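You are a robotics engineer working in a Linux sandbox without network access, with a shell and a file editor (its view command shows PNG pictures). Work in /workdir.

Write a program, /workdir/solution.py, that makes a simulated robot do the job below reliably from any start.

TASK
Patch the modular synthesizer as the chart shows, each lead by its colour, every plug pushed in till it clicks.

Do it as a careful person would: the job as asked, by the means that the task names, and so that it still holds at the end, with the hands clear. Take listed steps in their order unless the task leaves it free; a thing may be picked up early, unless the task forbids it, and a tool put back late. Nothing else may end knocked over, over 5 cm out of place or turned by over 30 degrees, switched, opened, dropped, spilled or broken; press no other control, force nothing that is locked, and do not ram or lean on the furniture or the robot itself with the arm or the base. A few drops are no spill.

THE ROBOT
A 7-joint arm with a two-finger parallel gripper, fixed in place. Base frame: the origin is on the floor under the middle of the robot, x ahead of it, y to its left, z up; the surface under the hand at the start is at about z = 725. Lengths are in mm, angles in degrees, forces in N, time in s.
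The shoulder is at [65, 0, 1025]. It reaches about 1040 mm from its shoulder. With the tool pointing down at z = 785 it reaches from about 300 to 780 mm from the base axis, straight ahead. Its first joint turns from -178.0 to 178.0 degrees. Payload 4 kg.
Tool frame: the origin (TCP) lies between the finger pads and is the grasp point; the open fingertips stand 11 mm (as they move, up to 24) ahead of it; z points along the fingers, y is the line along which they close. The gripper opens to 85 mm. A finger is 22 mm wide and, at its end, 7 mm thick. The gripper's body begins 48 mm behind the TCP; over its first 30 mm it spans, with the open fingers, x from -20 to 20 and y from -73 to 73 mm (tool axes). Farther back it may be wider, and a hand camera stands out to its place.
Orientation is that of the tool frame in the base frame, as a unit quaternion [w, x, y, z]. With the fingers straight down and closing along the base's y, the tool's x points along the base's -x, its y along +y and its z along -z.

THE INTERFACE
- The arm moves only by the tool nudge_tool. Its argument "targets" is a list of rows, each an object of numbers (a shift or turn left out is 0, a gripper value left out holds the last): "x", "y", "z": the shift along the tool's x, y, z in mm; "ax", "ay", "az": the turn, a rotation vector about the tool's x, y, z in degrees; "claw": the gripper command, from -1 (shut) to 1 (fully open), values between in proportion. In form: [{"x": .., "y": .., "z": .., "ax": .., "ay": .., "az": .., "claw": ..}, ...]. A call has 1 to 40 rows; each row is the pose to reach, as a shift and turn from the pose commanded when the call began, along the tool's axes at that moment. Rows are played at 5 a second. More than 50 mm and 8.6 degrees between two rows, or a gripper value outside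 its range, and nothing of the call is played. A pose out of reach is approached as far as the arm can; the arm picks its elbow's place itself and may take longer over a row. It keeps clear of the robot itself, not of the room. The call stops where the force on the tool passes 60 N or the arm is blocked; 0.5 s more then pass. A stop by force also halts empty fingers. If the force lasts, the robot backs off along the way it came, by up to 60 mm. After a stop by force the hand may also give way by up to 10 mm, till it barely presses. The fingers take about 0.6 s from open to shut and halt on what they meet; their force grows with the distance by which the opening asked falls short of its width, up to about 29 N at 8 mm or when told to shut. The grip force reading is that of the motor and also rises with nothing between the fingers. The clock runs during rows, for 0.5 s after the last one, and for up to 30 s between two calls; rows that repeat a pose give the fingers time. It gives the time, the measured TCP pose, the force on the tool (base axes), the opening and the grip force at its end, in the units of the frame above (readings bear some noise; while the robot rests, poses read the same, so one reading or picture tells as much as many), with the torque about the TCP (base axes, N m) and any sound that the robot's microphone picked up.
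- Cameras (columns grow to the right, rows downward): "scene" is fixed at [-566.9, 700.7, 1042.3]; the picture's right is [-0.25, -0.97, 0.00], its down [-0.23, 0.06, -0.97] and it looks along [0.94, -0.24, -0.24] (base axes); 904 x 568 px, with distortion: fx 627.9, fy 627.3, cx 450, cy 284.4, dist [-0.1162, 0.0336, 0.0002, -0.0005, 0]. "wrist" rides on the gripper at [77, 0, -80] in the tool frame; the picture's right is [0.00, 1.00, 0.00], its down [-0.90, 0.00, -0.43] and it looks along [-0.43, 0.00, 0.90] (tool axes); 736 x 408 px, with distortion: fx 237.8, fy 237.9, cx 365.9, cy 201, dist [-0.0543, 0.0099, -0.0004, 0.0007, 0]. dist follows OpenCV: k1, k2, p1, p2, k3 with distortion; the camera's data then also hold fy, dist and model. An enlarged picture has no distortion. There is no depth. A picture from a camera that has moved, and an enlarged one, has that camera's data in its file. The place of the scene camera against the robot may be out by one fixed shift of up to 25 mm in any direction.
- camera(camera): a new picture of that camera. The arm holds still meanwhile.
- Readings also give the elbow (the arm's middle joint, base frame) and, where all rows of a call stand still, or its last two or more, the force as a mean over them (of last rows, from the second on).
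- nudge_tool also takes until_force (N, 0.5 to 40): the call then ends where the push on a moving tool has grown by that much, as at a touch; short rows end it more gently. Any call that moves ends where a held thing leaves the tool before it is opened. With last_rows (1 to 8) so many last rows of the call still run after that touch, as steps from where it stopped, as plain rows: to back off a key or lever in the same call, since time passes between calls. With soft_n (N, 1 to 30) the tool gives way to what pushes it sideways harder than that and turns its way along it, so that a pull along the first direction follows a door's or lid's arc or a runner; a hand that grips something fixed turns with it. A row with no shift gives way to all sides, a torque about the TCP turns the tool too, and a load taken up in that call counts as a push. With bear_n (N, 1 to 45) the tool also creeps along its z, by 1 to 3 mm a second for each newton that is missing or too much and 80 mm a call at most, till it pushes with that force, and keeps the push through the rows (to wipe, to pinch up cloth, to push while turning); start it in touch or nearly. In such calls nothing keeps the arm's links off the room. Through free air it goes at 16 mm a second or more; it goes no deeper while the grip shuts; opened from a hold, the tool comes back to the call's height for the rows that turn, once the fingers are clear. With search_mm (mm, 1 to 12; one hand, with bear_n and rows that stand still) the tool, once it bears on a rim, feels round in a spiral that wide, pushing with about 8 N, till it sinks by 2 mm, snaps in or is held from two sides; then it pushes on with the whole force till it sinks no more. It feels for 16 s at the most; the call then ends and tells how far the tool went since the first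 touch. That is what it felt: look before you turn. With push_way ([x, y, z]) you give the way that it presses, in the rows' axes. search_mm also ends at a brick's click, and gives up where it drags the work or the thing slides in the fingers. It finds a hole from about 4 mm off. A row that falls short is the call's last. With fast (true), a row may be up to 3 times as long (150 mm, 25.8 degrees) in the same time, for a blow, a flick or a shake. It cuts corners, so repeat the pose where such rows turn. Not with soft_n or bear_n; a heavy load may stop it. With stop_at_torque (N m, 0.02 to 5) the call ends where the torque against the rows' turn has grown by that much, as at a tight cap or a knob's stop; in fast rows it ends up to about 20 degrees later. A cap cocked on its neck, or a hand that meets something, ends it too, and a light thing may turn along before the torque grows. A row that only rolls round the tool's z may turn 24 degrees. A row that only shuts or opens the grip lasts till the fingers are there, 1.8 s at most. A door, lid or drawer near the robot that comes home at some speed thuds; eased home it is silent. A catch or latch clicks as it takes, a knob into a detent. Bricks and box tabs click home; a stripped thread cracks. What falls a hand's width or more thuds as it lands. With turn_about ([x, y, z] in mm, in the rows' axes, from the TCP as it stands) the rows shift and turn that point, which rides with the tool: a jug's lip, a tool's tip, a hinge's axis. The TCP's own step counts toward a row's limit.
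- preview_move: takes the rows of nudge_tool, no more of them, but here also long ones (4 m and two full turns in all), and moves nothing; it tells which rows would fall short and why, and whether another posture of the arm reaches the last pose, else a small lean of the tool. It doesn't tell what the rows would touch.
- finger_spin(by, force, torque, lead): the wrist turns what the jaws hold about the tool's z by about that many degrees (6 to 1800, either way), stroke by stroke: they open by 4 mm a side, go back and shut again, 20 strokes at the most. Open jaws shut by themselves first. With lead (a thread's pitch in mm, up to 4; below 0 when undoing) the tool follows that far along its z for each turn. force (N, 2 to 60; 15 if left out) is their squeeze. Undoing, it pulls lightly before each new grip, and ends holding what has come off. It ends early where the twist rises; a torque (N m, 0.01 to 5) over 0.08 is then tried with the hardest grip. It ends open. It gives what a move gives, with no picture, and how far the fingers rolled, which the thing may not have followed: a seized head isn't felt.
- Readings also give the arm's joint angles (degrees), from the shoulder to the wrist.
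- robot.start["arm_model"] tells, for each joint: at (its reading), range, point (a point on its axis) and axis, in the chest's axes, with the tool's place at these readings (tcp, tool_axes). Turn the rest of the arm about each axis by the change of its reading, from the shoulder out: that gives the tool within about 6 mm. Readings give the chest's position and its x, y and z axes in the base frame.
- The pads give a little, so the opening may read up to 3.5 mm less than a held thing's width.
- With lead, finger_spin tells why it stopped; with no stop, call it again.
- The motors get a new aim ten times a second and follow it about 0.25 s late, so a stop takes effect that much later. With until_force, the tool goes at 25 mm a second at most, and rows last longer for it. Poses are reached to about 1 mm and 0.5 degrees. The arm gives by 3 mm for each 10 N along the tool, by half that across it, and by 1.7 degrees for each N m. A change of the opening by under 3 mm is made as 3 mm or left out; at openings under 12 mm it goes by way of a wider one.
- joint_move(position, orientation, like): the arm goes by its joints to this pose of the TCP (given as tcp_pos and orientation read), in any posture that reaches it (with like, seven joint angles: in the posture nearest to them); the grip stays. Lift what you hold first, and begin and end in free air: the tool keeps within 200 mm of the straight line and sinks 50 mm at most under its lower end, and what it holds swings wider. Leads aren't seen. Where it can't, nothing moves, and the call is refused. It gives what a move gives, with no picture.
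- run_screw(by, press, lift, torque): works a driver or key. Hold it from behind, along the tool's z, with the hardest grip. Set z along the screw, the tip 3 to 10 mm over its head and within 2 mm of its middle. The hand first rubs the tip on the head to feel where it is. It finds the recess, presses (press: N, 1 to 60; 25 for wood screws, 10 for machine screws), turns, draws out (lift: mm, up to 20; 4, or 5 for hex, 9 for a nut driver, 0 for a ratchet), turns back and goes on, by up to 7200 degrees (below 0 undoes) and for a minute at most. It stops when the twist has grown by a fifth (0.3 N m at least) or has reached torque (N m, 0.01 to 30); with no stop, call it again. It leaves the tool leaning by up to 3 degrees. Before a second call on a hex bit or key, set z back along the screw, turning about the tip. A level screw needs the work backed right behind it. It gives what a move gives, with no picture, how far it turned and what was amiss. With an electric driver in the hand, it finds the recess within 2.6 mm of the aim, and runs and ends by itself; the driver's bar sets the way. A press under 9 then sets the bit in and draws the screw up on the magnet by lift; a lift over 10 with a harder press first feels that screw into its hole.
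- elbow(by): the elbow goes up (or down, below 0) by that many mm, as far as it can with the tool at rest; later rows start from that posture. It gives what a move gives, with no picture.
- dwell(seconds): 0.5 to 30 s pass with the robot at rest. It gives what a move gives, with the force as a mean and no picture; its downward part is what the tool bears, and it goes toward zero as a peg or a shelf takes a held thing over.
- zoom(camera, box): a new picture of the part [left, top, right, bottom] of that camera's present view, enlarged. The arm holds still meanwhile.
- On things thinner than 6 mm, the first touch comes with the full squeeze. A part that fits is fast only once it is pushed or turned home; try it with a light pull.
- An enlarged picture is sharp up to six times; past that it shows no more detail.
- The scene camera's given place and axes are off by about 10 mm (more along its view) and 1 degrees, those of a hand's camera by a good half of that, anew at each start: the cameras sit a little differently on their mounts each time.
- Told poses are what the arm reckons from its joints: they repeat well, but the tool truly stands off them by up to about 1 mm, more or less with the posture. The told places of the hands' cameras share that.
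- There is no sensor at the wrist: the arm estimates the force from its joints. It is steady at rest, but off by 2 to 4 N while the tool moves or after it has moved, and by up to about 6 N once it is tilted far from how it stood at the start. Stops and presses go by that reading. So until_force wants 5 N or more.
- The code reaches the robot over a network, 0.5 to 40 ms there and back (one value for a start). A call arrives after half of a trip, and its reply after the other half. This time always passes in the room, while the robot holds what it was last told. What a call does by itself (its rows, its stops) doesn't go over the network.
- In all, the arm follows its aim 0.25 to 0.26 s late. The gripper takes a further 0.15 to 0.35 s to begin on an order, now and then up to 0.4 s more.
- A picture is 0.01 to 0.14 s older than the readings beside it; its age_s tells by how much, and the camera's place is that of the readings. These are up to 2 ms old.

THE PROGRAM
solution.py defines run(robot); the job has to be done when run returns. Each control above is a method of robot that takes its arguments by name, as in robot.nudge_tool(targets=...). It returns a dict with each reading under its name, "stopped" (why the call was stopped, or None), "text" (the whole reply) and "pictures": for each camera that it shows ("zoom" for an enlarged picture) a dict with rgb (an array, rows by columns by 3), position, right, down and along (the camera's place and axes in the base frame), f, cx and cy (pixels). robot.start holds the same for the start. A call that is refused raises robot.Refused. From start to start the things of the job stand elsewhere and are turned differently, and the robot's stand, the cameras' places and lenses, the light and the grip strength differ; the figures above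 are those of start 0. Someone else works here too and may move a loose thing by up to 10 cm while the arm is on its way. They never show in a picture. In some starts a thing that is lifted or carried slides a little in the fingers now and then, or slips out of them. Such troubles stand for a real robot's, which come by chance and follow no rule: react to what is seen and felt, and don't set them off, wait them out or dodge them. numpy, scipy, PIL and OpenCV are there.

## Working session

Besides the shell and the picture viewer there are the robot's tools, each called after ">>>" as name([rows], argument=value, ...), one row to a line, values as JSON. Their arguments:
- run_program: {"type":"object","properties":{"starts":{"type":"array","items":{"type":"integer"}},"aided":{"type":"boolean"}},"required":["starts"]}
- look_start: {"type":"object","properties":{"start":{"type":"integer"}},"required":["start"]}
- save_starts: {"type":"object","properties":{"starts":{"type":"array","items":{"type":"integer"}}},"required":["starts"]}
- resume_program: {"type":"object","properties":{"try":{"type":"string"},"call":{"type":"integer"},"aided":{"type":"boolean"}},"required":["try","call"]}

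Start 0 reads:
t: 0.0
tcp_pos: [-74.5, 454.7, 1017.0]
orientation: [0.0, 0.001, 1.0, 0.0]
wrist_force: [0.0, 0.0, 0.0]
ft_torque: [0.0, 0.0, 0.0]
opening: 85.3
finger_force: 0.1
joint angles: [94.1, 25.3, -18.9, 80.8, 8.3, 75.2, 66.5]
elbow: [53.0, 178.1, 1405.9]
chest position: [0.1, 0.0, 1024.9]
chest axes: [[1.0, -0.0002, 0.0], [0.0002, 1.0, 0.0], [0.0, 0.0, 1.0]]
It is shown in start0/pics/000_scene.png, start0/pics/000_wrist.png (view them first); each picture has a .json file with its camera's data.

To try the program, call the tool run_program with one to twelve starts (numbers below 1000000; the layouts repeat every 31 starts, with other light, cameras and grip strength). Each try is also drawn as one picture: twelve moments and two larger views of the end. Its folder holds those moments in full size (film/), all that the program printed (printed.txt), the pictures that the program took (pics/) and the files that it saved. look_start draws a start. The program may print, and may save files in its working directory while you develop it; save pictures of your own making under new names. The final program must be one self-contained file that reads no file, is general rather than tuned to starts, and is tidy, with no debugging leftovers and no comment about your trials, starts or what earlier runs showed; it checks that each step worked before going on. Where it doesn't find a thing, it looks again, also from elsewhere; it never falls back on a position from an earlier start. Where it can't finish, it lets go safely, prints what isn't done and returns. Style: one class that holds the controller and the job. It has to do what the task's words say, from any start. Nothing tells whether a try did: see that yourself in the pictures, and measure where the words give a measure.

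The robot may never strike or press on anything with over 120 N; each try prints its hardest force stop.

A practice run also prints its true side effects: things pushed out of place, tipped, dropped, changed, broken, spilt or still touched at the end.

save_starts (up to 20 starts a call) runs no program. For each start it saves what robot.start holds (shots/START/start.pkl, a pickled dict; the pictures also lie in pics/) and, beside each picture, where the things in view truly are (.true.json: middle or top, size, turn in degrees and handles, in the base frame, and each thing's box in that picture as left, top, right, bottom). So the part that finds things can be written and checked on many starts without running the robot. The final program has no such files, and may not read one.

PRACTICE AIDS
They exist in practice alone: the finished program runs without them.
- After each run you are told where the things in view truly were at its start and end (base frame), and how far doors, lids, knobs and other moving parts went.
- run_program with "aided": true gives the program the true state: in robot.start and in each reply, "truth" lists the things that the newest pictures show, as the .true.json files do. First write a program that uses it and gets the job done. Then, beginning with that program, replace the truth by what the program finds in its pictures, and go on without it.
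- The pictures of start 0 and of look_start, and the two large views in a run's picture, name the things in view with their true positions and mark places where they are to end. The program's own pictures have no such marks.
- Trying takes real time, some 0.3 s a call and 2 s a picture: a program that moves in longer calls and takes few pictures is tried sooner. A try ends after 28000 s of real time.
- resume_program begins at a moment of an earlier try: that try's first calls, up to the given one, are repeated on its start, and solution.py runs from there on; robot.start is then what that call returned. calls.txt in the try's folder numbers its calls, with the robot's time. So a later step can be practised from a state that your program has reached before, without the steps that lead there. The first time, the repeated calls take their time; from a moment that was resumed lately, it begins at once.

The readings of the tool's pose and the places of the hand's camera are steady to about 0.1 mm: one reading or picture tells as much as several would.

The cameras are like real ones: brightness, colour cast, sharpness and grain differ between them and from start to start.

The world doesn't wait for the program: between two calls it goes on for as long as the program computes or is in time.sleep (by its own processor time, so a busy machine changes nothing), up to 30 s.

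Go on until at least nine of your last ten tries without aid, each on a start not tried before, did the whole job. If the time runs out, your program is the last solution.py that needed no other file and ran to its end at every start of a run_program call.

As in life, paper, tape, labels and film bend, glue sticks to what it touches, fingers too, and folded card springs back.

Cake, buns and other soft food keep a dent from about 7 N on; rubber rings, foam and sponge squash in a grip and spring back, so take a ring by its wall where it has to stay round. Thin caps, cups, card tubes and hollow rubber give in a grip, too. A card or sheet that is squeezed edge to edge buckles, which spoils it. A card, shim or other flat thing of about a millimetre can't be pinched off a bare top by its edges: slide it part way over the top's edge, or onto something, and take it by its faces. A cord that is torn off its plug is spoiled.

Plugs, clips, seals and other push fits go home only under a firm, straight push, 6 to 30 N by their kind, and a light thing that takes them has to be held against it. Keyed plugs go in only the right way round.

```bash
cd /workdir && ls -laR . | head -50 && cat start0/pics/*.json && nproc && free -g && python3 -c "import cv2, numpy, scipy; print(cv2.__version__, numpy.__version__, scipy.__version__)"
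```

```text
.:
total 16
drwxr-xr-x  4 agent agent 4096 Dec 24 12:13 .
drwxr-xr-x 22 root  root  4096 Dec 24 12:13 ..
drwxr-xr-x  2 agent agent 4096 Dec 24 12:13 pics
drwxr-xr-x  3 agent agent 4096 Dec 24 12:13 start0

./pics:
total 8
drwxr-xr-x 2 agent agent 4096 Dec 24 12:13 .
drwxr-xr-x 4 agent agent 4096 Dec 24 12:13 ..

./start0:
total 12
drwxr-xr-x 3 agent agent 4096 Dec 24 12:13 .
drwxr-xr-x 4 agent agent 4096 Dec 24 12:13 ..
drwxr-xr-x 2 agent agent 4096 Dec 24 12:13 pics

./start0/pics:
total 1216
drwxr-xr-x 2 agent agent   4096 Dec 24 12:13 .
drwxr-xr-x 3 agent agent   4096 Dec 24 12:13 ..
-rw-r--r-- 1 agent agent    277 Jan  1  1970 000_scene.json
-rw-r--r-- 1 agent agent 767511 Jan  1  1970 000_scene.png
-rw-r--r-- 1 agent agent    269 Jan  1  1970 000_wrist.json
-rw-r--r-- 1 agent agent 456513 Jan  1  1970 000_wrist.png
{"position": [-566.9, 700.7, 1042.3], "right": [-0.2523, -0.9676, 0.0], "down": [-0.2343, 0.0611, -0.9702], "along": [0.9388, -0.2448, -0.2421], "f": 627.9, "cx": 450.0, "cy": 284.4, "fy": 627.3, "dist": [-0.1162, 0.0336, 0.0002, -0.0005, 0], "model": "radial", "age_s": 0.087}{"position": [-151.2, 454.7, 1097.0], "right": [0.0022, 1.0, 0.001], "down": [0.9031, -0.0024, 0.4294], "along": [0.4294, 0.0, -0.9031], "f": 237.8, "cx": 365.9, "cy": 201.0, "fy": 237.9, "dist": [-0.0543, 0.0099, -0.0004, 0.0007, 0], "model": "radial", "age_s": 0.024}2
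               total        used        free      shared  buff/cache   available
Mem:               3           0           3           0           0           3
Swap:              0           0           0
4.12.0 2.3.5 1.16.1
```

View /workdir/start0/pics/000_scene.png

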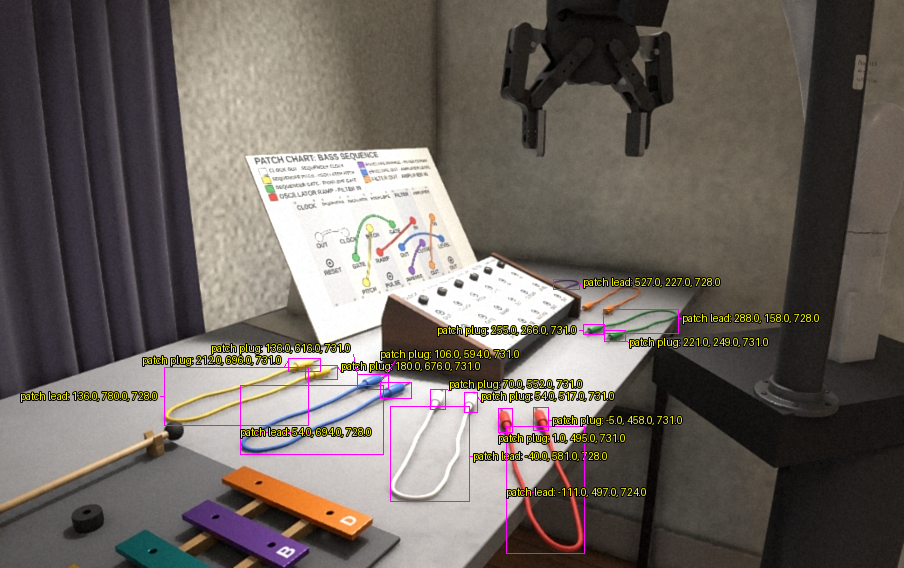

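View /workdir/start0/pics/000_wrist.png

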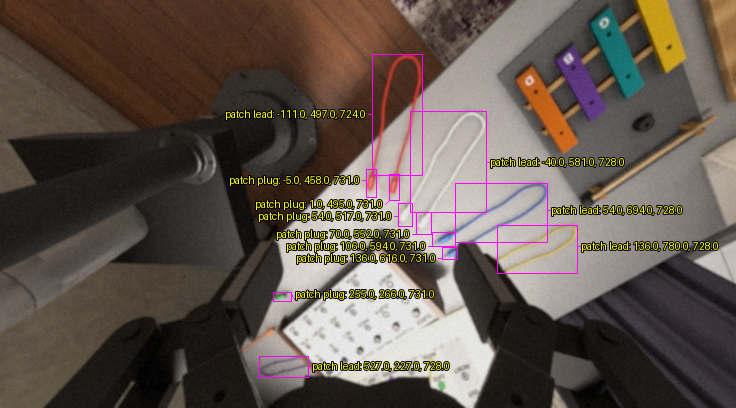

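>>> save_starts(starts=[0,1,2,3,4,5,6,7,8,9,10,11,12,13,14,15])

```text
shots/0: start.pkl, pics/000_scene.true.json, pics/000_wrist.true.json
shots/1: start.pkl, pics/000_scene.true.json, pics/000_wrist.true.json
shots/2: start.pkl, pics/000_scene.true.json, pics/000_wrist.true.json
shots/3: start.pkl, pics/000_scene.true.json, pics/000_wrist.true.json
shots/4: start.pkl, pics/000_scene.true.json, pics/000_wrist.true.json
shots/5: start.pkl, pics/000_scene.true.json, pics/000_wrist.true.json
shots/6: start.pkl, pics/000_scene.true.json, pics/000_wrist.true.json
shots/7: start.pkl, pics/000_scene.true.json, pics/000_wrist.true.json
shots/8: start.pkl, pics/000_scene.true.json, pics/000_wrist.true.json
shots/9: start.pkl, pics/000_scene.true.json, pics/000_wrist.true.json
shots/10: start.pkl, pics/000_scene.true.json, pics/000_wrist.true.json
shots/11: start.pkl, pics/000_scene.true.json, pics/000_wrist.true.json
shots/12: start.pkl, pics/000_scene.true.json, pics/000_wrist.true.json
shots/13: start.pkl, pics/000_scene.true.json, pics/000_wrist.true.json
shots/14: start.pkl, pics/000_scene.true.json, pics/000_wrist.true.json
shots/15: start.pkl, pics/000_scene.true.json, pics/000_wrist.true.json
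```

>>> look_start(start=1)

```text
t: 0.0
tcp_pos: [415.6, 233.7, 1059.7]
orientation: [0.001, 0.0, 1.0, 0.0]
wrist_force: [0.0, 0.0, 0.0]
ft_torque: [0.0, 0.0, 0.0]
opening: 85.3
finger_force: 0.2
joint angles: [17.2, 17.7, -22.2, 84.3, 6.8, 79.3, 140.3]
elbow: [182.0, 30.9, 1426.1]
chest position: [-0.0, 0.2, 1024.8]
chest axes: [[1.0, 0.0, 0.0], [0.0, 1.0, 0.0], [0.0, 0.0, 1.0]]
pictures: runs/002_start1/pics/000_scene.png, runs/002_start1/pics/000_wrist.png
```

```bash
cd /workdir && ls -R shots/0 runs && cat shots/0/pics/000_scene.true.json && echo && cat shots/0/pics/000_wrist.true.json && python3 -c "
import pickle
d=pickle.load(open('shots/0/start.pkl','rb'))
for k,v in d.items():
    if k=='pictures':
        for c,p in v.items(): print(c,{a:(b if a!='rgb' else b.shape) for a,b in p.items()})
    else: print(k,':',v)
"
```

```text
runs:
002_start1

runs/002_start1:
pics

runs/002_start1/pics:
000_scene.json
000_scene.png
000_wrist.json
000_wrist.png

shots/0:
pics
start.pkl

shots/0/pics:
000_scene.json
000_scene.png
000_scene.true.json
000_wrist.json
000_wrist.png
000_wrist.true.json
{"time_s": 0.0, "things": [{"name": "patch lead", "centre": [-40.0, 581.0, 728.0], "corners": [[-100.0, 630.0, 727.0], [-115.0, 601.0, 727.0], [34.0, 527.0, 731.0], [50.0, 561.0, 731.0]], "top_z": 731.0, "box": [390, 406, 469, 501]}, {"name": "patch plug", "centre": [54.0, 517.0, 731.0], "size": [12.0, 12.0, 48.0], "yaw": 174.0, "tilt": 90, "foot_top_z": [725.0, 737.0], "box": [464, 392, 477, 412]}, {"name": "patch plug", "centre": [70.0, 552.0, 731.0], "size": [12.0, 12.0, 48.0], "yaw": -129.0, "tilt": 90, "foot_top_z": [725.0, 737.0], "box": [430, 389, 445, 409]}, {"name": "patch lead", "centre": [136.0, 780.0, 728.0], "corners": [[81.0, 833.0, 727.0], [168.0, 694.0, 731.0],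 [200.0, 715.0, 731.0], [105.0, 848.0, 727.0]], "top_z": 731.0, "box": [164, 367, 308, 425]}, {"name": "patch plug", "centre": [180.0, 676.0, 731.0], "size": [12.0, 12.0, 48.0], "yaw": 51.0, "tilt": 90, "foot_top_z": [725.0, 737.0], "box": [305, 365, 337, 379]}, {"name": "patch plug", "centre": [212.0, 696.0, 731.0], "size": [12.0, 12.0, 48.0], "yaw": 85.0, "tilt": 90, "foot_top_z": [725.0, 737.0], "box": [288, 358, 320, 371]}, {"name": "patch lead", "centre": [288.0, 158.0, 728.0], "corners": [[231.0, 229.0, 731.0], [306.0, 84.0, 727.0], [332.0, 96.0, 727.0], [265.0, 246.0, 731.0]], "top_z": 731.0, "box": [603, 309, 678, 333]}, {"name": "patch plug", "centre": [221.0, 249.0, 731.0], "size": [12.0, 12.0, 48.0], "yaw": 176.0, "tilt": 90, "foot_top_z": [725.0, 737.0], "box": [604, 330, 625, 341]}, {"name": "patch plug", "centre": [255.0, 266.0, 731.0], "size": [12.0, 12.0, 48.0], "yaw": -177.0, "tilt": 90, "foot_top_z": [725.0, 737.0], "box": [583, 324, 604, 334]}, {"name": "patch lead", "centre": [-111.0, 497.0, 724.0], "corners": [[-186.0, 521.0, 717.0], [-189.0, 499.0, 710.0], [-27.0, 462.0, 731.0], [-21.0, 499.0, 731.0]], "top_z": 731.0, "box": [506, 426, 584, 553]}, {"name": "patch plug", "centre": [-5.0, 458.0, 731.0], "size": [12.0, 12.0, 48.0], "yaw": -100.0, "tilt": 90, "foot_top_z": [723.0, 739.0], "box": [533, 407, 548, 430]}, {"name": "patch plug", "centre": [1.0, 495.0, 731.0], "size": [12.0, 12.0, 48.0], "yaw": -100.0, "tilt": 90, "foot_top_z": [723.0, 739.0], "box": [498, 408, 512, 432]}, {"name": "patch lead", "centre": [527.0, 227.0, 728.0], "corners": [[471.0, 300.0, 731.0], [547.0, 152.0, 727.0], [575.0, 162.0, 727.0], [506.0, 316.0, 731.0]], "top_z": 731.0, "box": [553, 279, 579, 289]}, {"name": "patch lead", "centre": [54.0, 694.0, 728.0], "corners": [[-2.0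, 748.0, 727.0], [93.0, 611.0, 731.0], [123.0, 634.0, 731.0], [19.0, 762.0, 727.0]], "top_z": 731.0, "box": [240, 385, 383, 454]}, {"name": "patch plug", "centre": [106.0, 594.0, 731.0], "size": [12.0, 12.0, 48.0], "yaw": 58.0, "tilt": 90, "foot_top_z": [725.0, 737.0], "box": [380, 382, 411, 398]}, {"name": "patch plug", "centre": [136.0, 616.0, 731.0], "size": [12.0, 12.0, 48.0], "yaw": 58.0, "tilt": 90, "foot_top_z": [725.0, 737.0], "box": [357, 374, 388, 389]}]}
{"time_s": 0.0, "things": [{"name": "patch lead", "centre": [-40.0, 581.0, 728.0], "corners": [[-100.0, 630.0, 727.0], [-115.0, 601.0, 727.0], [34.0, 527.0, 731.0], [50.0, 561.0, 731.0]], "top_z": 731.0, "box": [410, 111, 486, 212]}, {"name": "patch plug", "centre": [54.0, 517.0, 731.0], "size": [12.0, 12.0, 48.0], "yaw": 174.0, "tilt": 90, "foot_top_z": [725.0, 737.0], "box": [398, 203, 412, 226]}, {"name": "patch plug", "centre": [70.0, 552.0, 731.0], "size": [12.0, 12.0, 48.0], "yaw": -129.0, "tilt": 90, "foot_top_z": [725.0, 737.0], "box": [416, 212, 431, 234]}, {"name": "patch lead", "centre": [136.0, 780.0, 728.0], "corners": [[81.0, 833.0, 727.0], [168.0, 694.0, 731.0], [200.0, 715.0, 731.0], [105.0, 848.0, 727.0]], "top_z": 731.0, "box": [497, 225, 577, 273]}, {"name": "patch plug", "centre": [180.0, 676.0, 731.0], "size": [12.0, 12.0, 48.0], "yaw": 51.0, "tilt": 90, "foot_top_z": [725.0, 737.0]}, {"name": "patch plug", "centre": [212.0, 696.0, 731.0], "size": [12.0, 12.0, 48.0], "yaw": 85.0, "tilt": 90, "foot_top_z": [725.0, 737.0]}, {"name": "patch lead", "centre": [288.0, 158.0, 728.0], "corners": [[231.0, 229.0, 731.0], [306.0, 84.0, 727.0], [332.0, 96.0, 727.0], [265.0, 246.0, 731.0]], "top_z": 731.0}, {"name": "patch plug", "centre": [221.0, 249.0, 731.0], "size": [12.0, 12.0, 48.0], "yaw": 176.0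, "tilt": 90, "foot_top_z": [725.0, 737.0]}, {"name": "patch plug", "centre": [255.0, 266.0, 731.0], "size": [12.0, 12.0, 48.0], "yaw": -177.0, "tilt": 90, "foot_top_z": [725.0, 737.0], "box": [273, 292, 291, 301]}, {"name": "patch lead", "centre": [-111.0, 497.0, 724.0], "corners": [[-186.0, 521.0, 717.0], [-189.0, 499.0, 710.0], [-27.0, 462.0, 731.0], [-21.0, 499.0, 731.0]], "top_z": 731.0, "box": [372, 54, 422, 175]}, {"name": "patch plug", "centre": [-5.0, 458.0, 731.0], "size": [12.0, 12.0, 48.0], "yaw": -100.0, "tilt": 90, "foot_top_z": [723.0, 739.0], "box": [366, 169, 376, 197]}, {"name": "patch plug", "centre": [1.0, 495.0, 731.0], "size": [12.0, 12.0, 48.0], "yaw": -100.0, "tilt": 90, "foot_top_z": [723.0, 739.0], "box": [389, 174, 399, 200]}, {"name": "patch lead", "centre": [527.0, 227.0, 728.0], "corners": [[471.0, 300.0, 731.0], [547.0, 152.0, 727.0], [575.0, 162.0, 727.0], [506.0, 316.0, 731.0]], "top_z": 731.0, "box": [259, 356, 308, 377]}, {"name": "patch lead", "centre": [54.0, 694.0, 728.0], "corners": [[-2.0, 748.0, 727.0], [93.0, 611.0, 731.0], [123.0, 634.0, 731.0], [19.0, 762.0, 727.0]], "top_z": 731.0, "box": [455, 183, 547, 242]}, {"name": "patch plug", "centre": [106.0, 594.0, 731.0], "size": [12.0, 12.0, 48.0], "yaw": 58.0, "tilt": 90, "foot_top_z": [725.0, 737.0], "box": [432, 232, 455, 246]}, {"name": "patch plug", "centre": [136.0, 616.0, 731.0], "size": [12.0, 12.0, 48.0], "yaw": 58.0, "tilt": 90, "foot_top_z": [725.0, 737.0], "box": [442, 247, 457, 259]}]}stopped : None
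text : t: 0.0
tcp_pos: [-74.5, 454.7, 1017.0]
orientation: [0.0, 0.001, 1.0, 0.0]
wrist_force: [0.0, 0.0, 0.0]
ft_torque: [0.0, 0.0, 0.0]
opening: 85.3
finger_force: 0.1
joint angles: [94.1, 25.3, -18.9, 80.8, 8.3, 75.2, 66.5]
elbow: [53.0, 178.1, 1405.9]
chest position: [0.1, 0.0, 1024.9]
chest axes: [[1.0, -0.0002, 0.0], [0.0002, 1.0, 0.0], [0.0, 0.0, 1.0]]
t : 0.0
tcp_pos : [-74.5, 454.7, 1017.0]
orientation : [0.0, 0.001, 1.0, 0.0]
wrist_force : [0.0, 0.0, 0.0]
ft_torque : [0.0, 0.0, 0.0]
opening : 85.3
finger_force : 0.1
joint angles : [94.1, 25.3, -18.9, 80.8, 8.3, 75.2, 66.5]
elbow : [53.0, 178.1, 1405.9]
chest position : [0.1, 0.0, 1024.9]
chest axes : [[1.0, -0.0002, 0.0], [0.0002, 1.0, 0.0], [0.0, 0.0, 1.0]]
scene {'position': array([-566.9,  700.7, 1042.3]), 'right': array([-0.2523, -0.9676,  0.    ]), 'down': array([-0.2343,  0.0611, -0.9702]), 'along': array([ 0.9388, -0.2448, -0.2421]), 'f': 627.9, 'cx': 450.0, 'cy': 284.4, 'fy': 627.3, 'dist': array([-0.1162,  0.0336,  0.0002, -0.0005,  0.    ]), 'model': 'radial', 'age_s': 0.087, 'rgb': (568, 904, 3)}
wrist {'position': array([-151.2,  454.7, 1097. ]), 'right': array([0.0022, 1.    , 0.001 ]), 'down': array([ 0.9031, -0.0024,  0.4294]), 'along': array([ 0.4294,  0.    , -0.9031]), 'f': 237.8, 'cx': 365.9, 'cy': 201.0, 'fy': 237.9, 'dist': array([-0.0543,  0.0099, -0.0004,  0.0007,  0.    ]), 'model': 'radial', 'age_s': 0.024, 'rgb': (408, 736, 3)}
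arm_model : {'at': [94.13, 25.33, -18.93, 80.81, 8.25, 75.17, 66.48], 'range': [[-175.0, 175.0], [-126.0, 126.0], [-175.0, 175.0], [2.0, 145.0], [-175.0, 175.0], [-117.0, 117.0], [-175.0, 175.0]], 'point': [[60.0, 0.0, -128.4], [65.4, 0.4, 0.0], [65.2, 90.6, 190.2], [52.9, 178.1, 381.2], [-33.3, 360.7, 328.9], [-74.2, 454.5, 301.8], [-74.4, 454.6, 134.4]], 'axis': [[0.0, 0.0, 1.0], [-0.9974, -0.072, 0.0], [0.0308, -0.4267, -0.9039], [-0.9224, -0.3605, 0.1388], [0.385, -0.8869, 0.2552], [-0.9173, -0.3982, 0.0], [0.0003, -0.0007, 1.0]], 'slides': [False, False, False, False, False, False, False], 'tcp': [-74.5, 454.7, -7.7], 'tool_axes': [[-1.0, 0.0009, 0.0003], [0.0009, 1.0, 0.0007], [-0.0003, 0.0007, -1.0]]}
```

View /workdir/runs/002_start1/pics/000_scene.png

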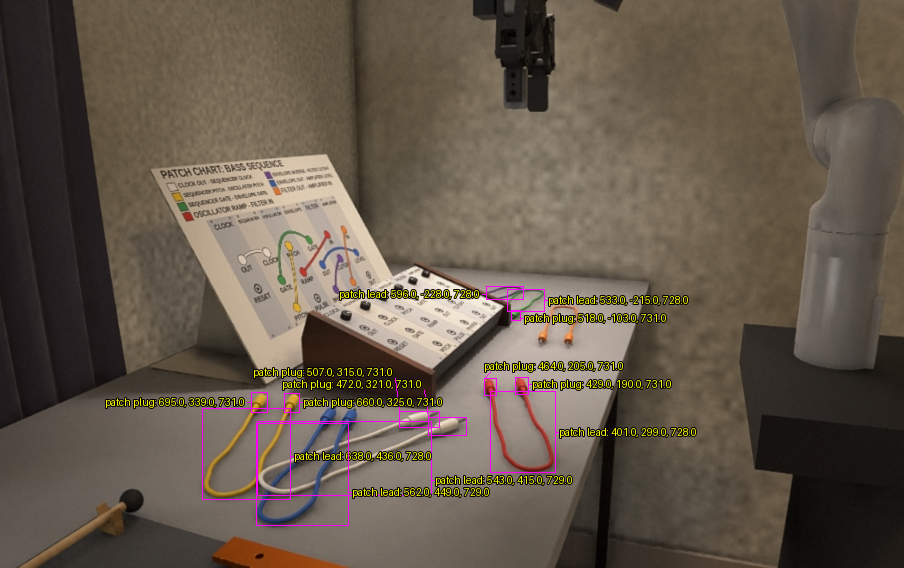

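View /workdir/runs/002_start1/pics/000_wrist.png

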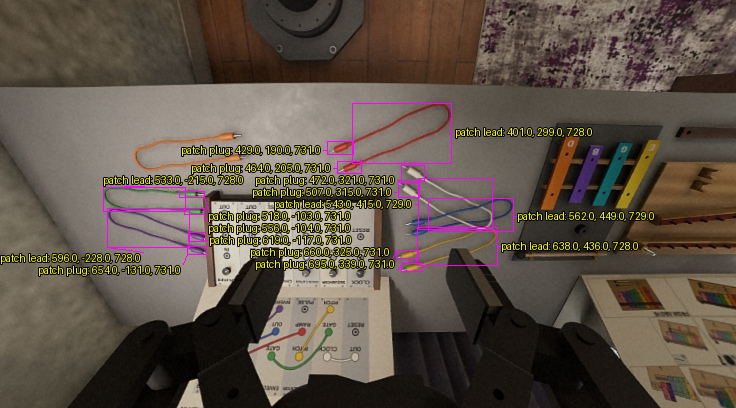

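```bash
cd /workdir && mkdir -p v && python3 -c "
import pickle, numpy as np, cv2
for name,cam in (('sc','scene'),('wr','wrist')):
  for g in range(2):
    ims=[]
    for s in range(g*8,g*8+8):
        d=pickle.load(open(f'shots/{s}/start.pkl','rb'))
        im=d['pictures'][cam]['rgb'][:,:,::-1].copy()
        if cam=='scene': print(s,d['tcp_pos'],d['orientation'],d['joint angles'],im.shape,d['pictures'][cam]['position'],d['pictures'][cam]['f'], d['pictures']['wrist']['rgb'].shape,d['pictures']['wrist']['f'],d['chest position'])
        im=cv2.resize(im,(904,568) if cam=='scene' else (736,408))
        cv2.putText(im,str(s),(10,30),0,1,(0,255,255),2)
        ims.append(im)
    m=np.vstack([np.hstack(ims[i:i+2]) for i in range(0,8,2)])
    cv2.imwrite(f'v/{name}{g}.jpg',m)
"
```

```text
0 [-74.5, 454.7, 1017.0] [0.0, 0.001, 1.0, 0.0] [94.1, 25.3, -18.9, 80.8, 8.3, 75.2, 66.5] (568, 904, 3) [-566.9  700.7 1042.3] 627.9 (408, 736, 3) 237.8 [0.1, 0.0, 1024.9]
1 [415.6, 233.7, 1059.7] [0.001, 0.0, 1.0, 0.0] [17.2, 17.7, -22.2, 84.3, 6.8, 79.3, 140.3] (568, 904, 3) [ 246.4  885.5 1043.7] 654.0 (408, 736, 3) 237.8 [-0.0, 0.2, 1024.8]
2 [362.8, 309.9, 1068.5] [0.0, 0.0, 1.0, 0.0] [43.0, 17.1, -3.5, 82.0, 1.0, 80.9, 133.5] (568, 904, 3) [  53.9 -392.8 1641.4] 570.8 (408, 736, 3) 237.8 [-0.1, 0.0, 1024.8]
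3 [-51.6, 372.6, 1057.5] [0.0, 0.0, 1.0, 0.0] [77.4, 14.7, -37.5, 90.7, 9.1, 77.7, 64.0] (568, 904, 3) [-537.1  406.2 1068.8] 691.2 (408, 736, 3) 237.8 [-0.0, -0.0, 1024.9]
4 [537.8, 74.6, 995.2] [-0.001, -0.001, 1.0, -0.001] [-22.0, 36.4, -54.8, 80.7, 29.7, 78.2, 146.6] (568, 904, 3) [-553.7  448.9 1043.3] 691.2 (408, 736, 3) 237.8 [-0.1, -0.1, 1024.9]
5 [482.9, 32.1, 1022.0] [0.001, -0.002, 1.0, 0.0] [-41.3, 44.1, -87.8, 88.9, 44.2, 89.2, 133.8] (568, 904, 3) [  41.4  668.1 1131.1] 617.5 (408, 736, 3) 237.8 [0.2, 0.1, 1024.7]
6 [431.3, 198.5, 1089.7] [0.0, 0.0, 1.0, 0.001] [4.2, 17.9, -33.5, 80.1, 9.8, 84.8, 142.6] (568, 904, 3) [-308.5  343.2 1387.2] 651.3 (408, 736, 3) 237.8 [0.0, 0.0, 1024.9]
7 [-51.2, 373.0, 1068.3] [-0.001, 0.003, 1.0, 0.0] [79.0, 14.1, -35.3, 89.0, 8.1, 79.5, 64.7] (568, 904, 3) [-453.8  780.5 1041.3] 653.8 (408, 736, 3) 237.8 [-0.1, 0.1, 1024.9]
8 [172.6, 408.6, 1074.5] [0.0, 0.0, 1.0, 0.0] [74.5, 15.5, 0.2, 82.9, 0.0, 81.5, 105.6] (568, 904, 3) [-537.4  678.4 1197.1] 592.0 (408, 736, 3) 237.8 [0.1, -0.1, 1024.7]
9 [420.9, 185.5, 1027.1] [0.001, 0.0, 1.0, 0.0] [-1.2, 18.6, -38.3, 92.1, 11.9, 73.4, 141.0] (568, 904, 3) [-472.4  380.7 1128.1] 691.2 (408, 736, 3) 237.8 [-0.1, -0.1, 1024.7]
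10 [85.1, 451.7, 1014.3] [0.0, 0.0, 1.0, -0.001] [84.4, 21.4, -3.3, 85.9, 1.2, 72.8, 92.2] (568, 904, 3) [-458.   637.4 1133.3] 648.6 (408, 736, 3) 237.8 [-0.2, 0.0, 1024.8]
11 [459.2, 28.7, 1029.3] [0.0, 0.0, 1.0, 0.0] [-39.7, 25.6, -64.2, 92.3, 23.6, 77.1, 152.3] (568, 904, 3) [ -28.8  628.7 1109.2] 691.2 (408, 736, 3) 237.8 [-0.2, 0.0, 1024.8]
12 [129.9, -422.8, 1006.3] [0.0, 0.0, 1.0, 0.001] [-80.5, 18.5, 0.4, 91.6, -0.1, 70.0, -99.1] (568, 904, 3) [ 502.9  397.3 1346.3] 623.5 (408, 736, 3) 237.8 [0.2, 0.1, 1024.8]
13 [459.2, 20.6, 1097.9] [0.0, 0.0, 1.0, 0.0] [-44.9, 29.3, -78.9, 81.9, 28.7, 91.7, 148.5] (568, 904, 3) [ -99.2  631.7 1354.6] 633.7 (408, 736, 3) 237.8 [-0.1, -0.1, 1024.7]
14 [456.5, 294.5, 1055.7] [0.0, 0.0, 1.0, 0.0] [33.0, 25.9, -5.7, 71.3, 2.5, 82.9, 141.5] (568, 904, 3) [-479.9  460.6 1260.8] 580.8 (408, 736, 3) 237.8 [-0.1, 0.1, 1024.6]
15 [434.7, 151.6, 1090.0] [0.0, 0.001, 1.0, 0.001] [-21.0, 23.4, -64.5, 82.6, 21.0, 87.0, 137.3] (568, 904, 3) [ 110.4  126.3 1734.6] 691.2 (408, 736, 3) 237.8 [0.2, -0.0, 1024.8]
```

View /workdir/v/sc0.jpg

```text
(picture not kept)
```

View /workdir/v/wr0.jpg

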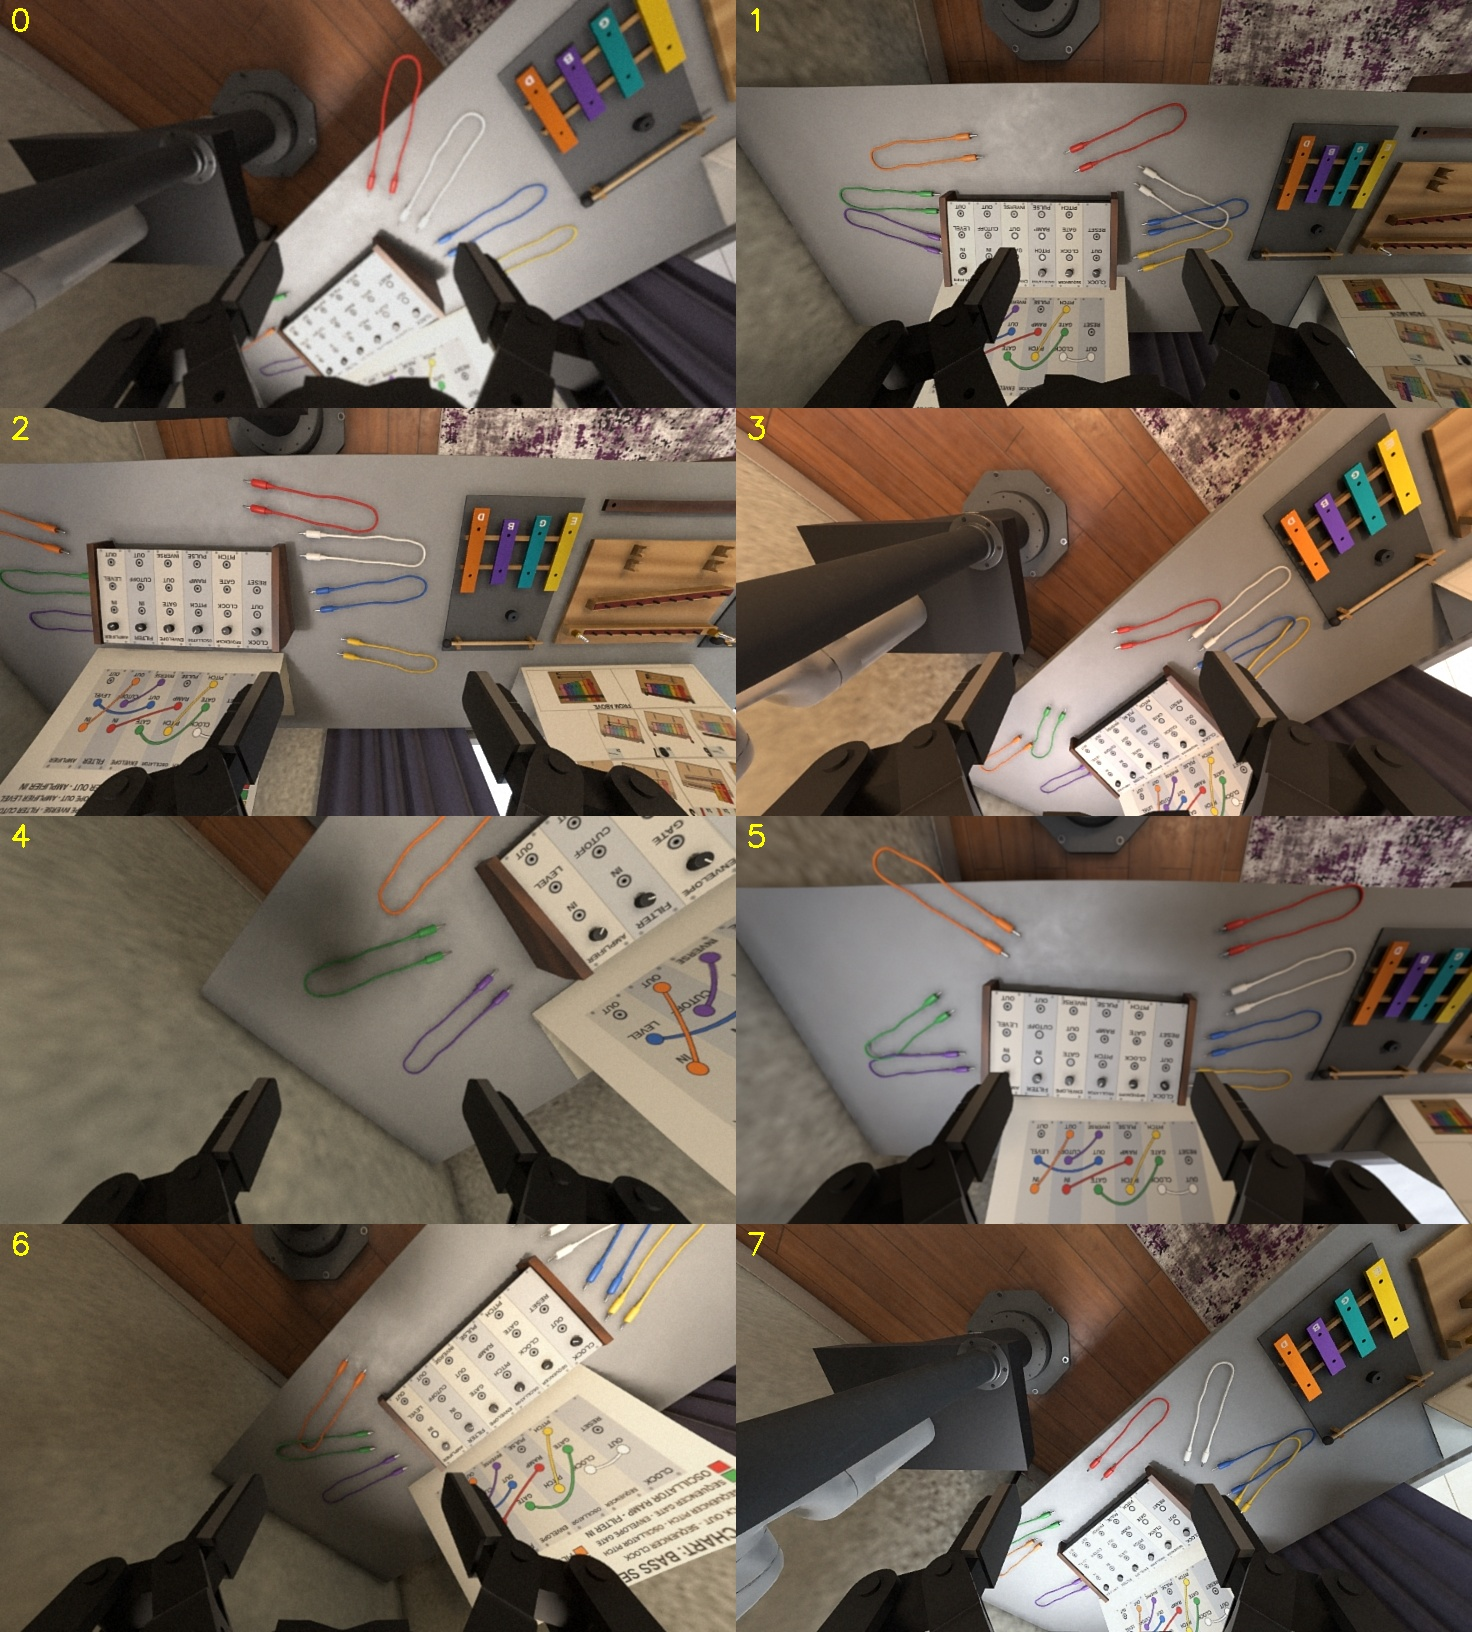

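>>> save_starts(starts=[16,17,18,19,20,21,22,23,24,25,26,27,28,29,30])

```text
shots/16: start.pkl, pics/000_scene.true.json, pics/000_wrist.true.json
shots/17: start.pkl, pics/000_scene.true.json, pics/000_wrist.true.json
shots/18: start.pkl, pics/000_scene.true.json, pics/000_wrist.true.json
shots/19: start.pkl, pics/000_scene.true.json, pics/000_wrist.true.json
shots/20: start.pkl, pics/000_scene.true.json, pics/000_wrist.true.json
shots/21: start.pkl, pics/000_scene.true.json, pics/000_wrist.true.json
shots/22: start.pkl, pics/000_scene.true.json, pics/000_wrist.true.json
shots/23: start.pkl, pics/000_scene.true.json, pics/000_wrist.true.json
shots/24: start.pkl, pics/000_scene.true.json, pics/000_wrist.true.json
shots/25: start.pkl, pics/000_scene.true.json, pics/000_wrist.true.json
shots/26: start.pkl, pics/000_scene.true.json, pics/000_wrist.true.json
shots/27: start.pkl, pics/000_scene.true.json, pics/000_wrist.true.json
shots/28: start.pkl, pics/000_scene.true.json, pics/000_wrist.true.json
shots/29: start.pkl, pics/000_scene.true.json, pics/000_wrist.true.json
shots/30: start.pkl, pics/000_scene.true.json, pics/000_wrist.true.json
```

```bash
cd /workdir && python3 -c "
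import pickle, numpy as np, cv2, json
ims=[]
for s in range(8,31):
    d=pickle.load(open(f'shots/{s}/start.pkl','rb'))
    im=d['pictures']['scene']['rgb'][:,:,::-1].copy()
    im=cv2.resize(im,(480,302),interpolation=cv2.INTER_AREA)
    cv2.putText(im,str(s),(10,30),0,1,(0,255,255),2)
    ims.append(im)
ims.append(ims[0]*0)
m=np.vstack([np.hstack(ims[i:i+4]) for i in range(0,24,4)])
cv2.imwrite(f'v/sc1.jpg',m)
names=set()
for s in range(31):
    for c in ('scene','wrist'):
        for t in json.load(open(f'shots/{s}/pics/000_{c}.true.json'))['things']: names.add(t['name'])
print(names)
"
```

```text
{'patch lead', 'patch plug'}
```

View /workdir/v/sc1.jpg

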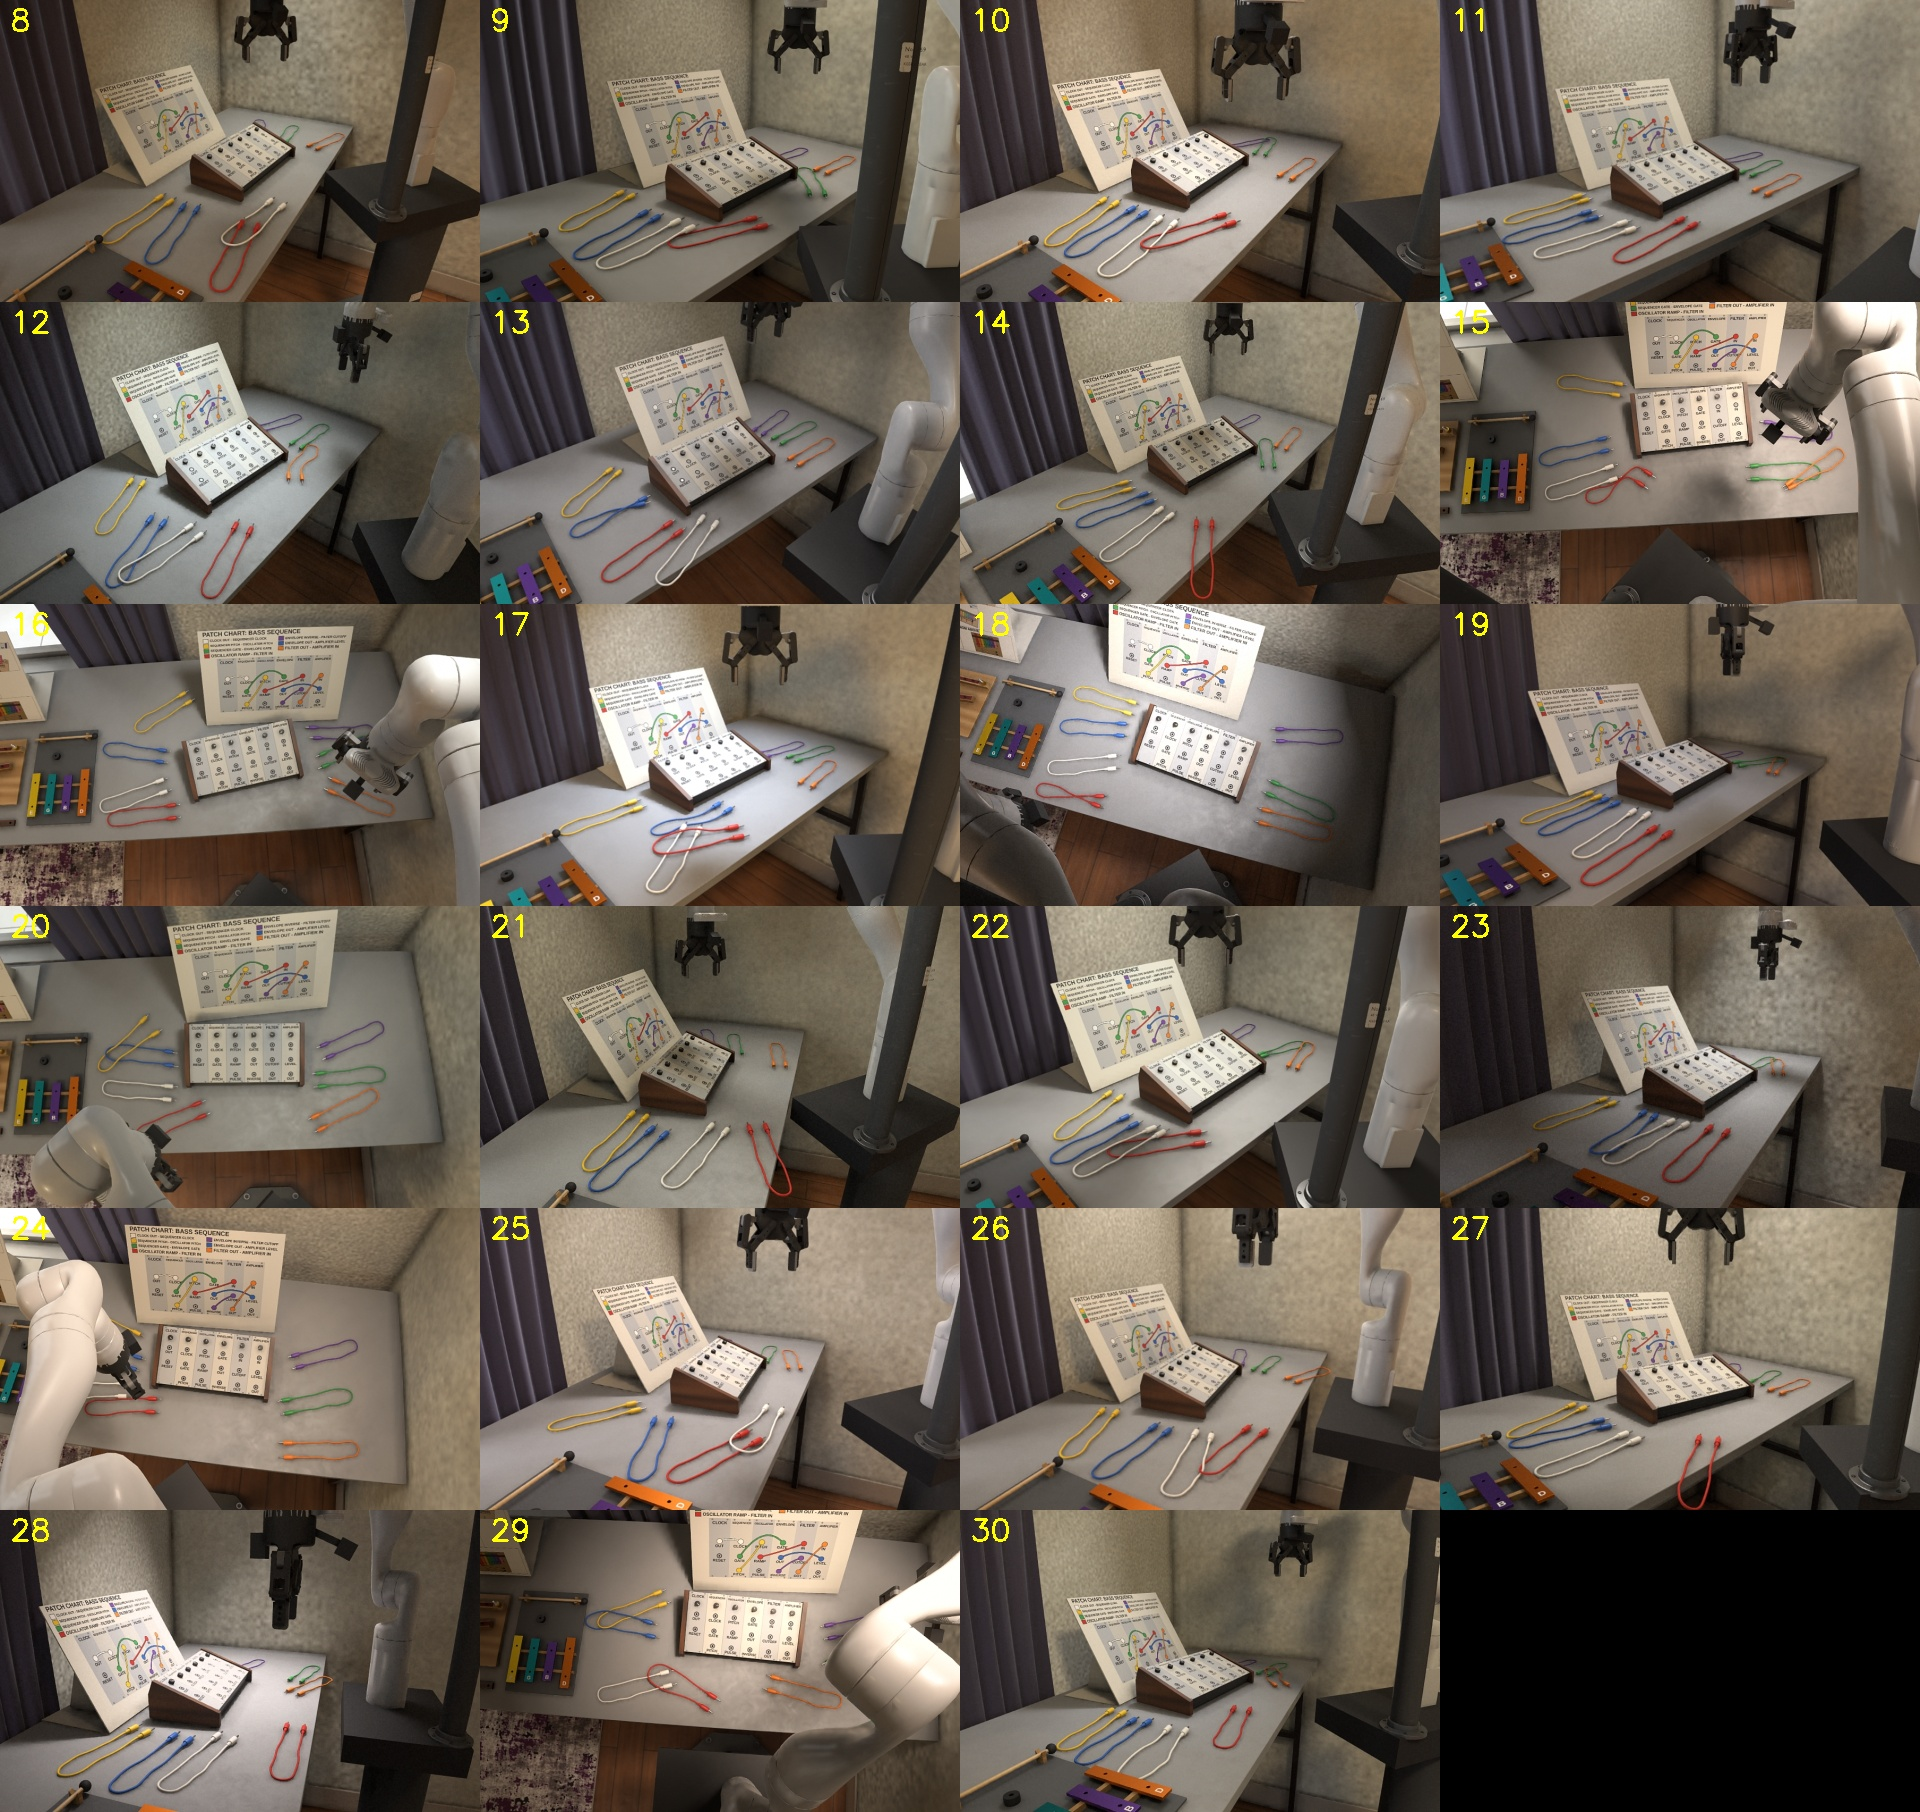

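```bash
cd /workdir && cat > dev.py <<'EOF'
import numpy as np, pickle, os
from scipy.spatial.transform import Rotation as Rot
def q2R(q): return Rot.from_quat([q[1],q[2],q[3],q[0]]).as_matrix()
def R2q(R):
    q=Rot.from_matrix(R).as_quat(); return [float(q[3]),float(q[0]),float(q[1]),float(q[2])]
def unit(v): v=np.asarray(v,float); return v/np.linalg.norm(v)
def rot(axis,deg): return Rot.from_rotvec(unit(axis)*np.radians(deg)).as_matrix()
def frame(z,x):
    z=unit(z); x=np.asarray(x,float); x=unit(x-z*(x@z)); return np.column_stack([x,np.cross(z,x),z])
CAMP=np.array([77.,0,-80]); CAMR=np.column_stack([[0,1,0],unit([-.9031,0,-.4294]),unit([-.4294,0,.9031])])
class Dev:
    def __init__(s,robot):
        s.r=robot; s.last=robot.start; s.n=0; s.log=[]
    @property
    def p(s): return np.array(s.last['tcp_pos'],float)
    @property
    def R(s): return q2R(s.last['orientation'])
    def go(s,p,R=None,claw=None,step=35,ang=7,**kw):
        R=s.R if R is None else R
        p0,R0=s.p,s.R
        d=R0.T@(np.asarray(p,float)-p0); w=np.degrees(Rot.from_matrix(R0.T@R).as_rotvec())
        n=int(max(1,np.ceil(np.linalg.norm(d)/step),np.ceil(np.linalg.norm(w)/ang)))
        rows=[]
        for i in range(1,n+1):
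            f=i/n; row=dict(zip(('x','y','z','ax','ay','az'),map(float,np.r_[d*f,w*f])))
            if claw is not None: row['claw']=claw
            rows.append(row)
        s.last=s.r.nudge_tool(targets=rows,**kw)
        print('go',np.round(p,1),'->',s.last['tcp_pos'],'ang err %.2f'%np.degrees(Rot.from_matrix(s.R.T@R).magnitude()),s.last['stopped'],s.last['wrist_force'],s.last['opening'],s.last['joint angles'],'t',s.last['t'])
        return s.last
    def claw(s,c):
        s.last=s.r.nudge_tool(targets=[{'claw':c}]); print('claw',c,s.last['opening'],s.last['finger_force'],s.last['wrist_force'],s.last['stopped']); return s.last
    def look(s,campos,target,up):
        z=unit(np.asarray(target,float)-campos); d=-np.asarray(up,float); d=unit(d-z*(d@z)); C=np.column_stack([np.cross(d,z),d,z])
        R=C@CAMR.T; return s.go(np.asarray(campos)-R@CAMP,R)
    def shot(s,name,cam='wrist',box=None):
        r=s.r.camera(camera=cam) if box is None else s.r.zoom(camera=cam,box=box)
        pic=r['pictures'][cam if box is None else 'zoom']
        rec=dict(pic); rec['tcp']=s.p; rec['R']=s.R; rec['name']=name
        pickle.dump(rec,open(name+'.pkl','wb'))
        return r
EOF
cat > solution.py <<'EOF'
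import sys, os, time
sys.path.insert(0,'/workdir')
from dev import *
def run(robot):
    print(os.getcwd(), os.listdir('.'))
    d=Dev(robot)
    t=time.time()
    d.look(np.array([450,60,1050.]),[580,60,780],[-1,0,0])
    print(d.last['text']); print(d.last.keys(), d.last['pictures'].keys(), time.time()-t)
    r=d.shot('a0'); print(r['text'], r.keys(), time.time()-t)
    r=d.shot('a1',box=[218,90,518,290]); print(r['text'],{k:(v if k!='rgb' else v.shape) for k,v in r['pictures']['zoom'].items()}, time.time()-t)
    r=d.shot('a2',box=[308,150,428,230]); print(r['text'],{k:(v if k!='rgb' else v.shape) for k,v in r['pictures']['zoom'].items()}, time.time()-t)
    r=d.shot('a2b',box=[308,150,388,230]); print(r['text'],{k:(v if k!='rgb' else v.shape) for k,v in r['pictures']['zoom'].items()}, time.time()-t)
    d.look(np.array([400,200,900.]),[450,200,730],[-1,0,0])
    d.shot('a3'); d.shot('a4',box=[298,150,438,250])
    d.claw(-1)
    d.shot('a5')
    d.shot('s1','scene')
    print(robot.preview_move(targets=[{'x':-500}])['text'])
EOF
```

```text
(no output)
```

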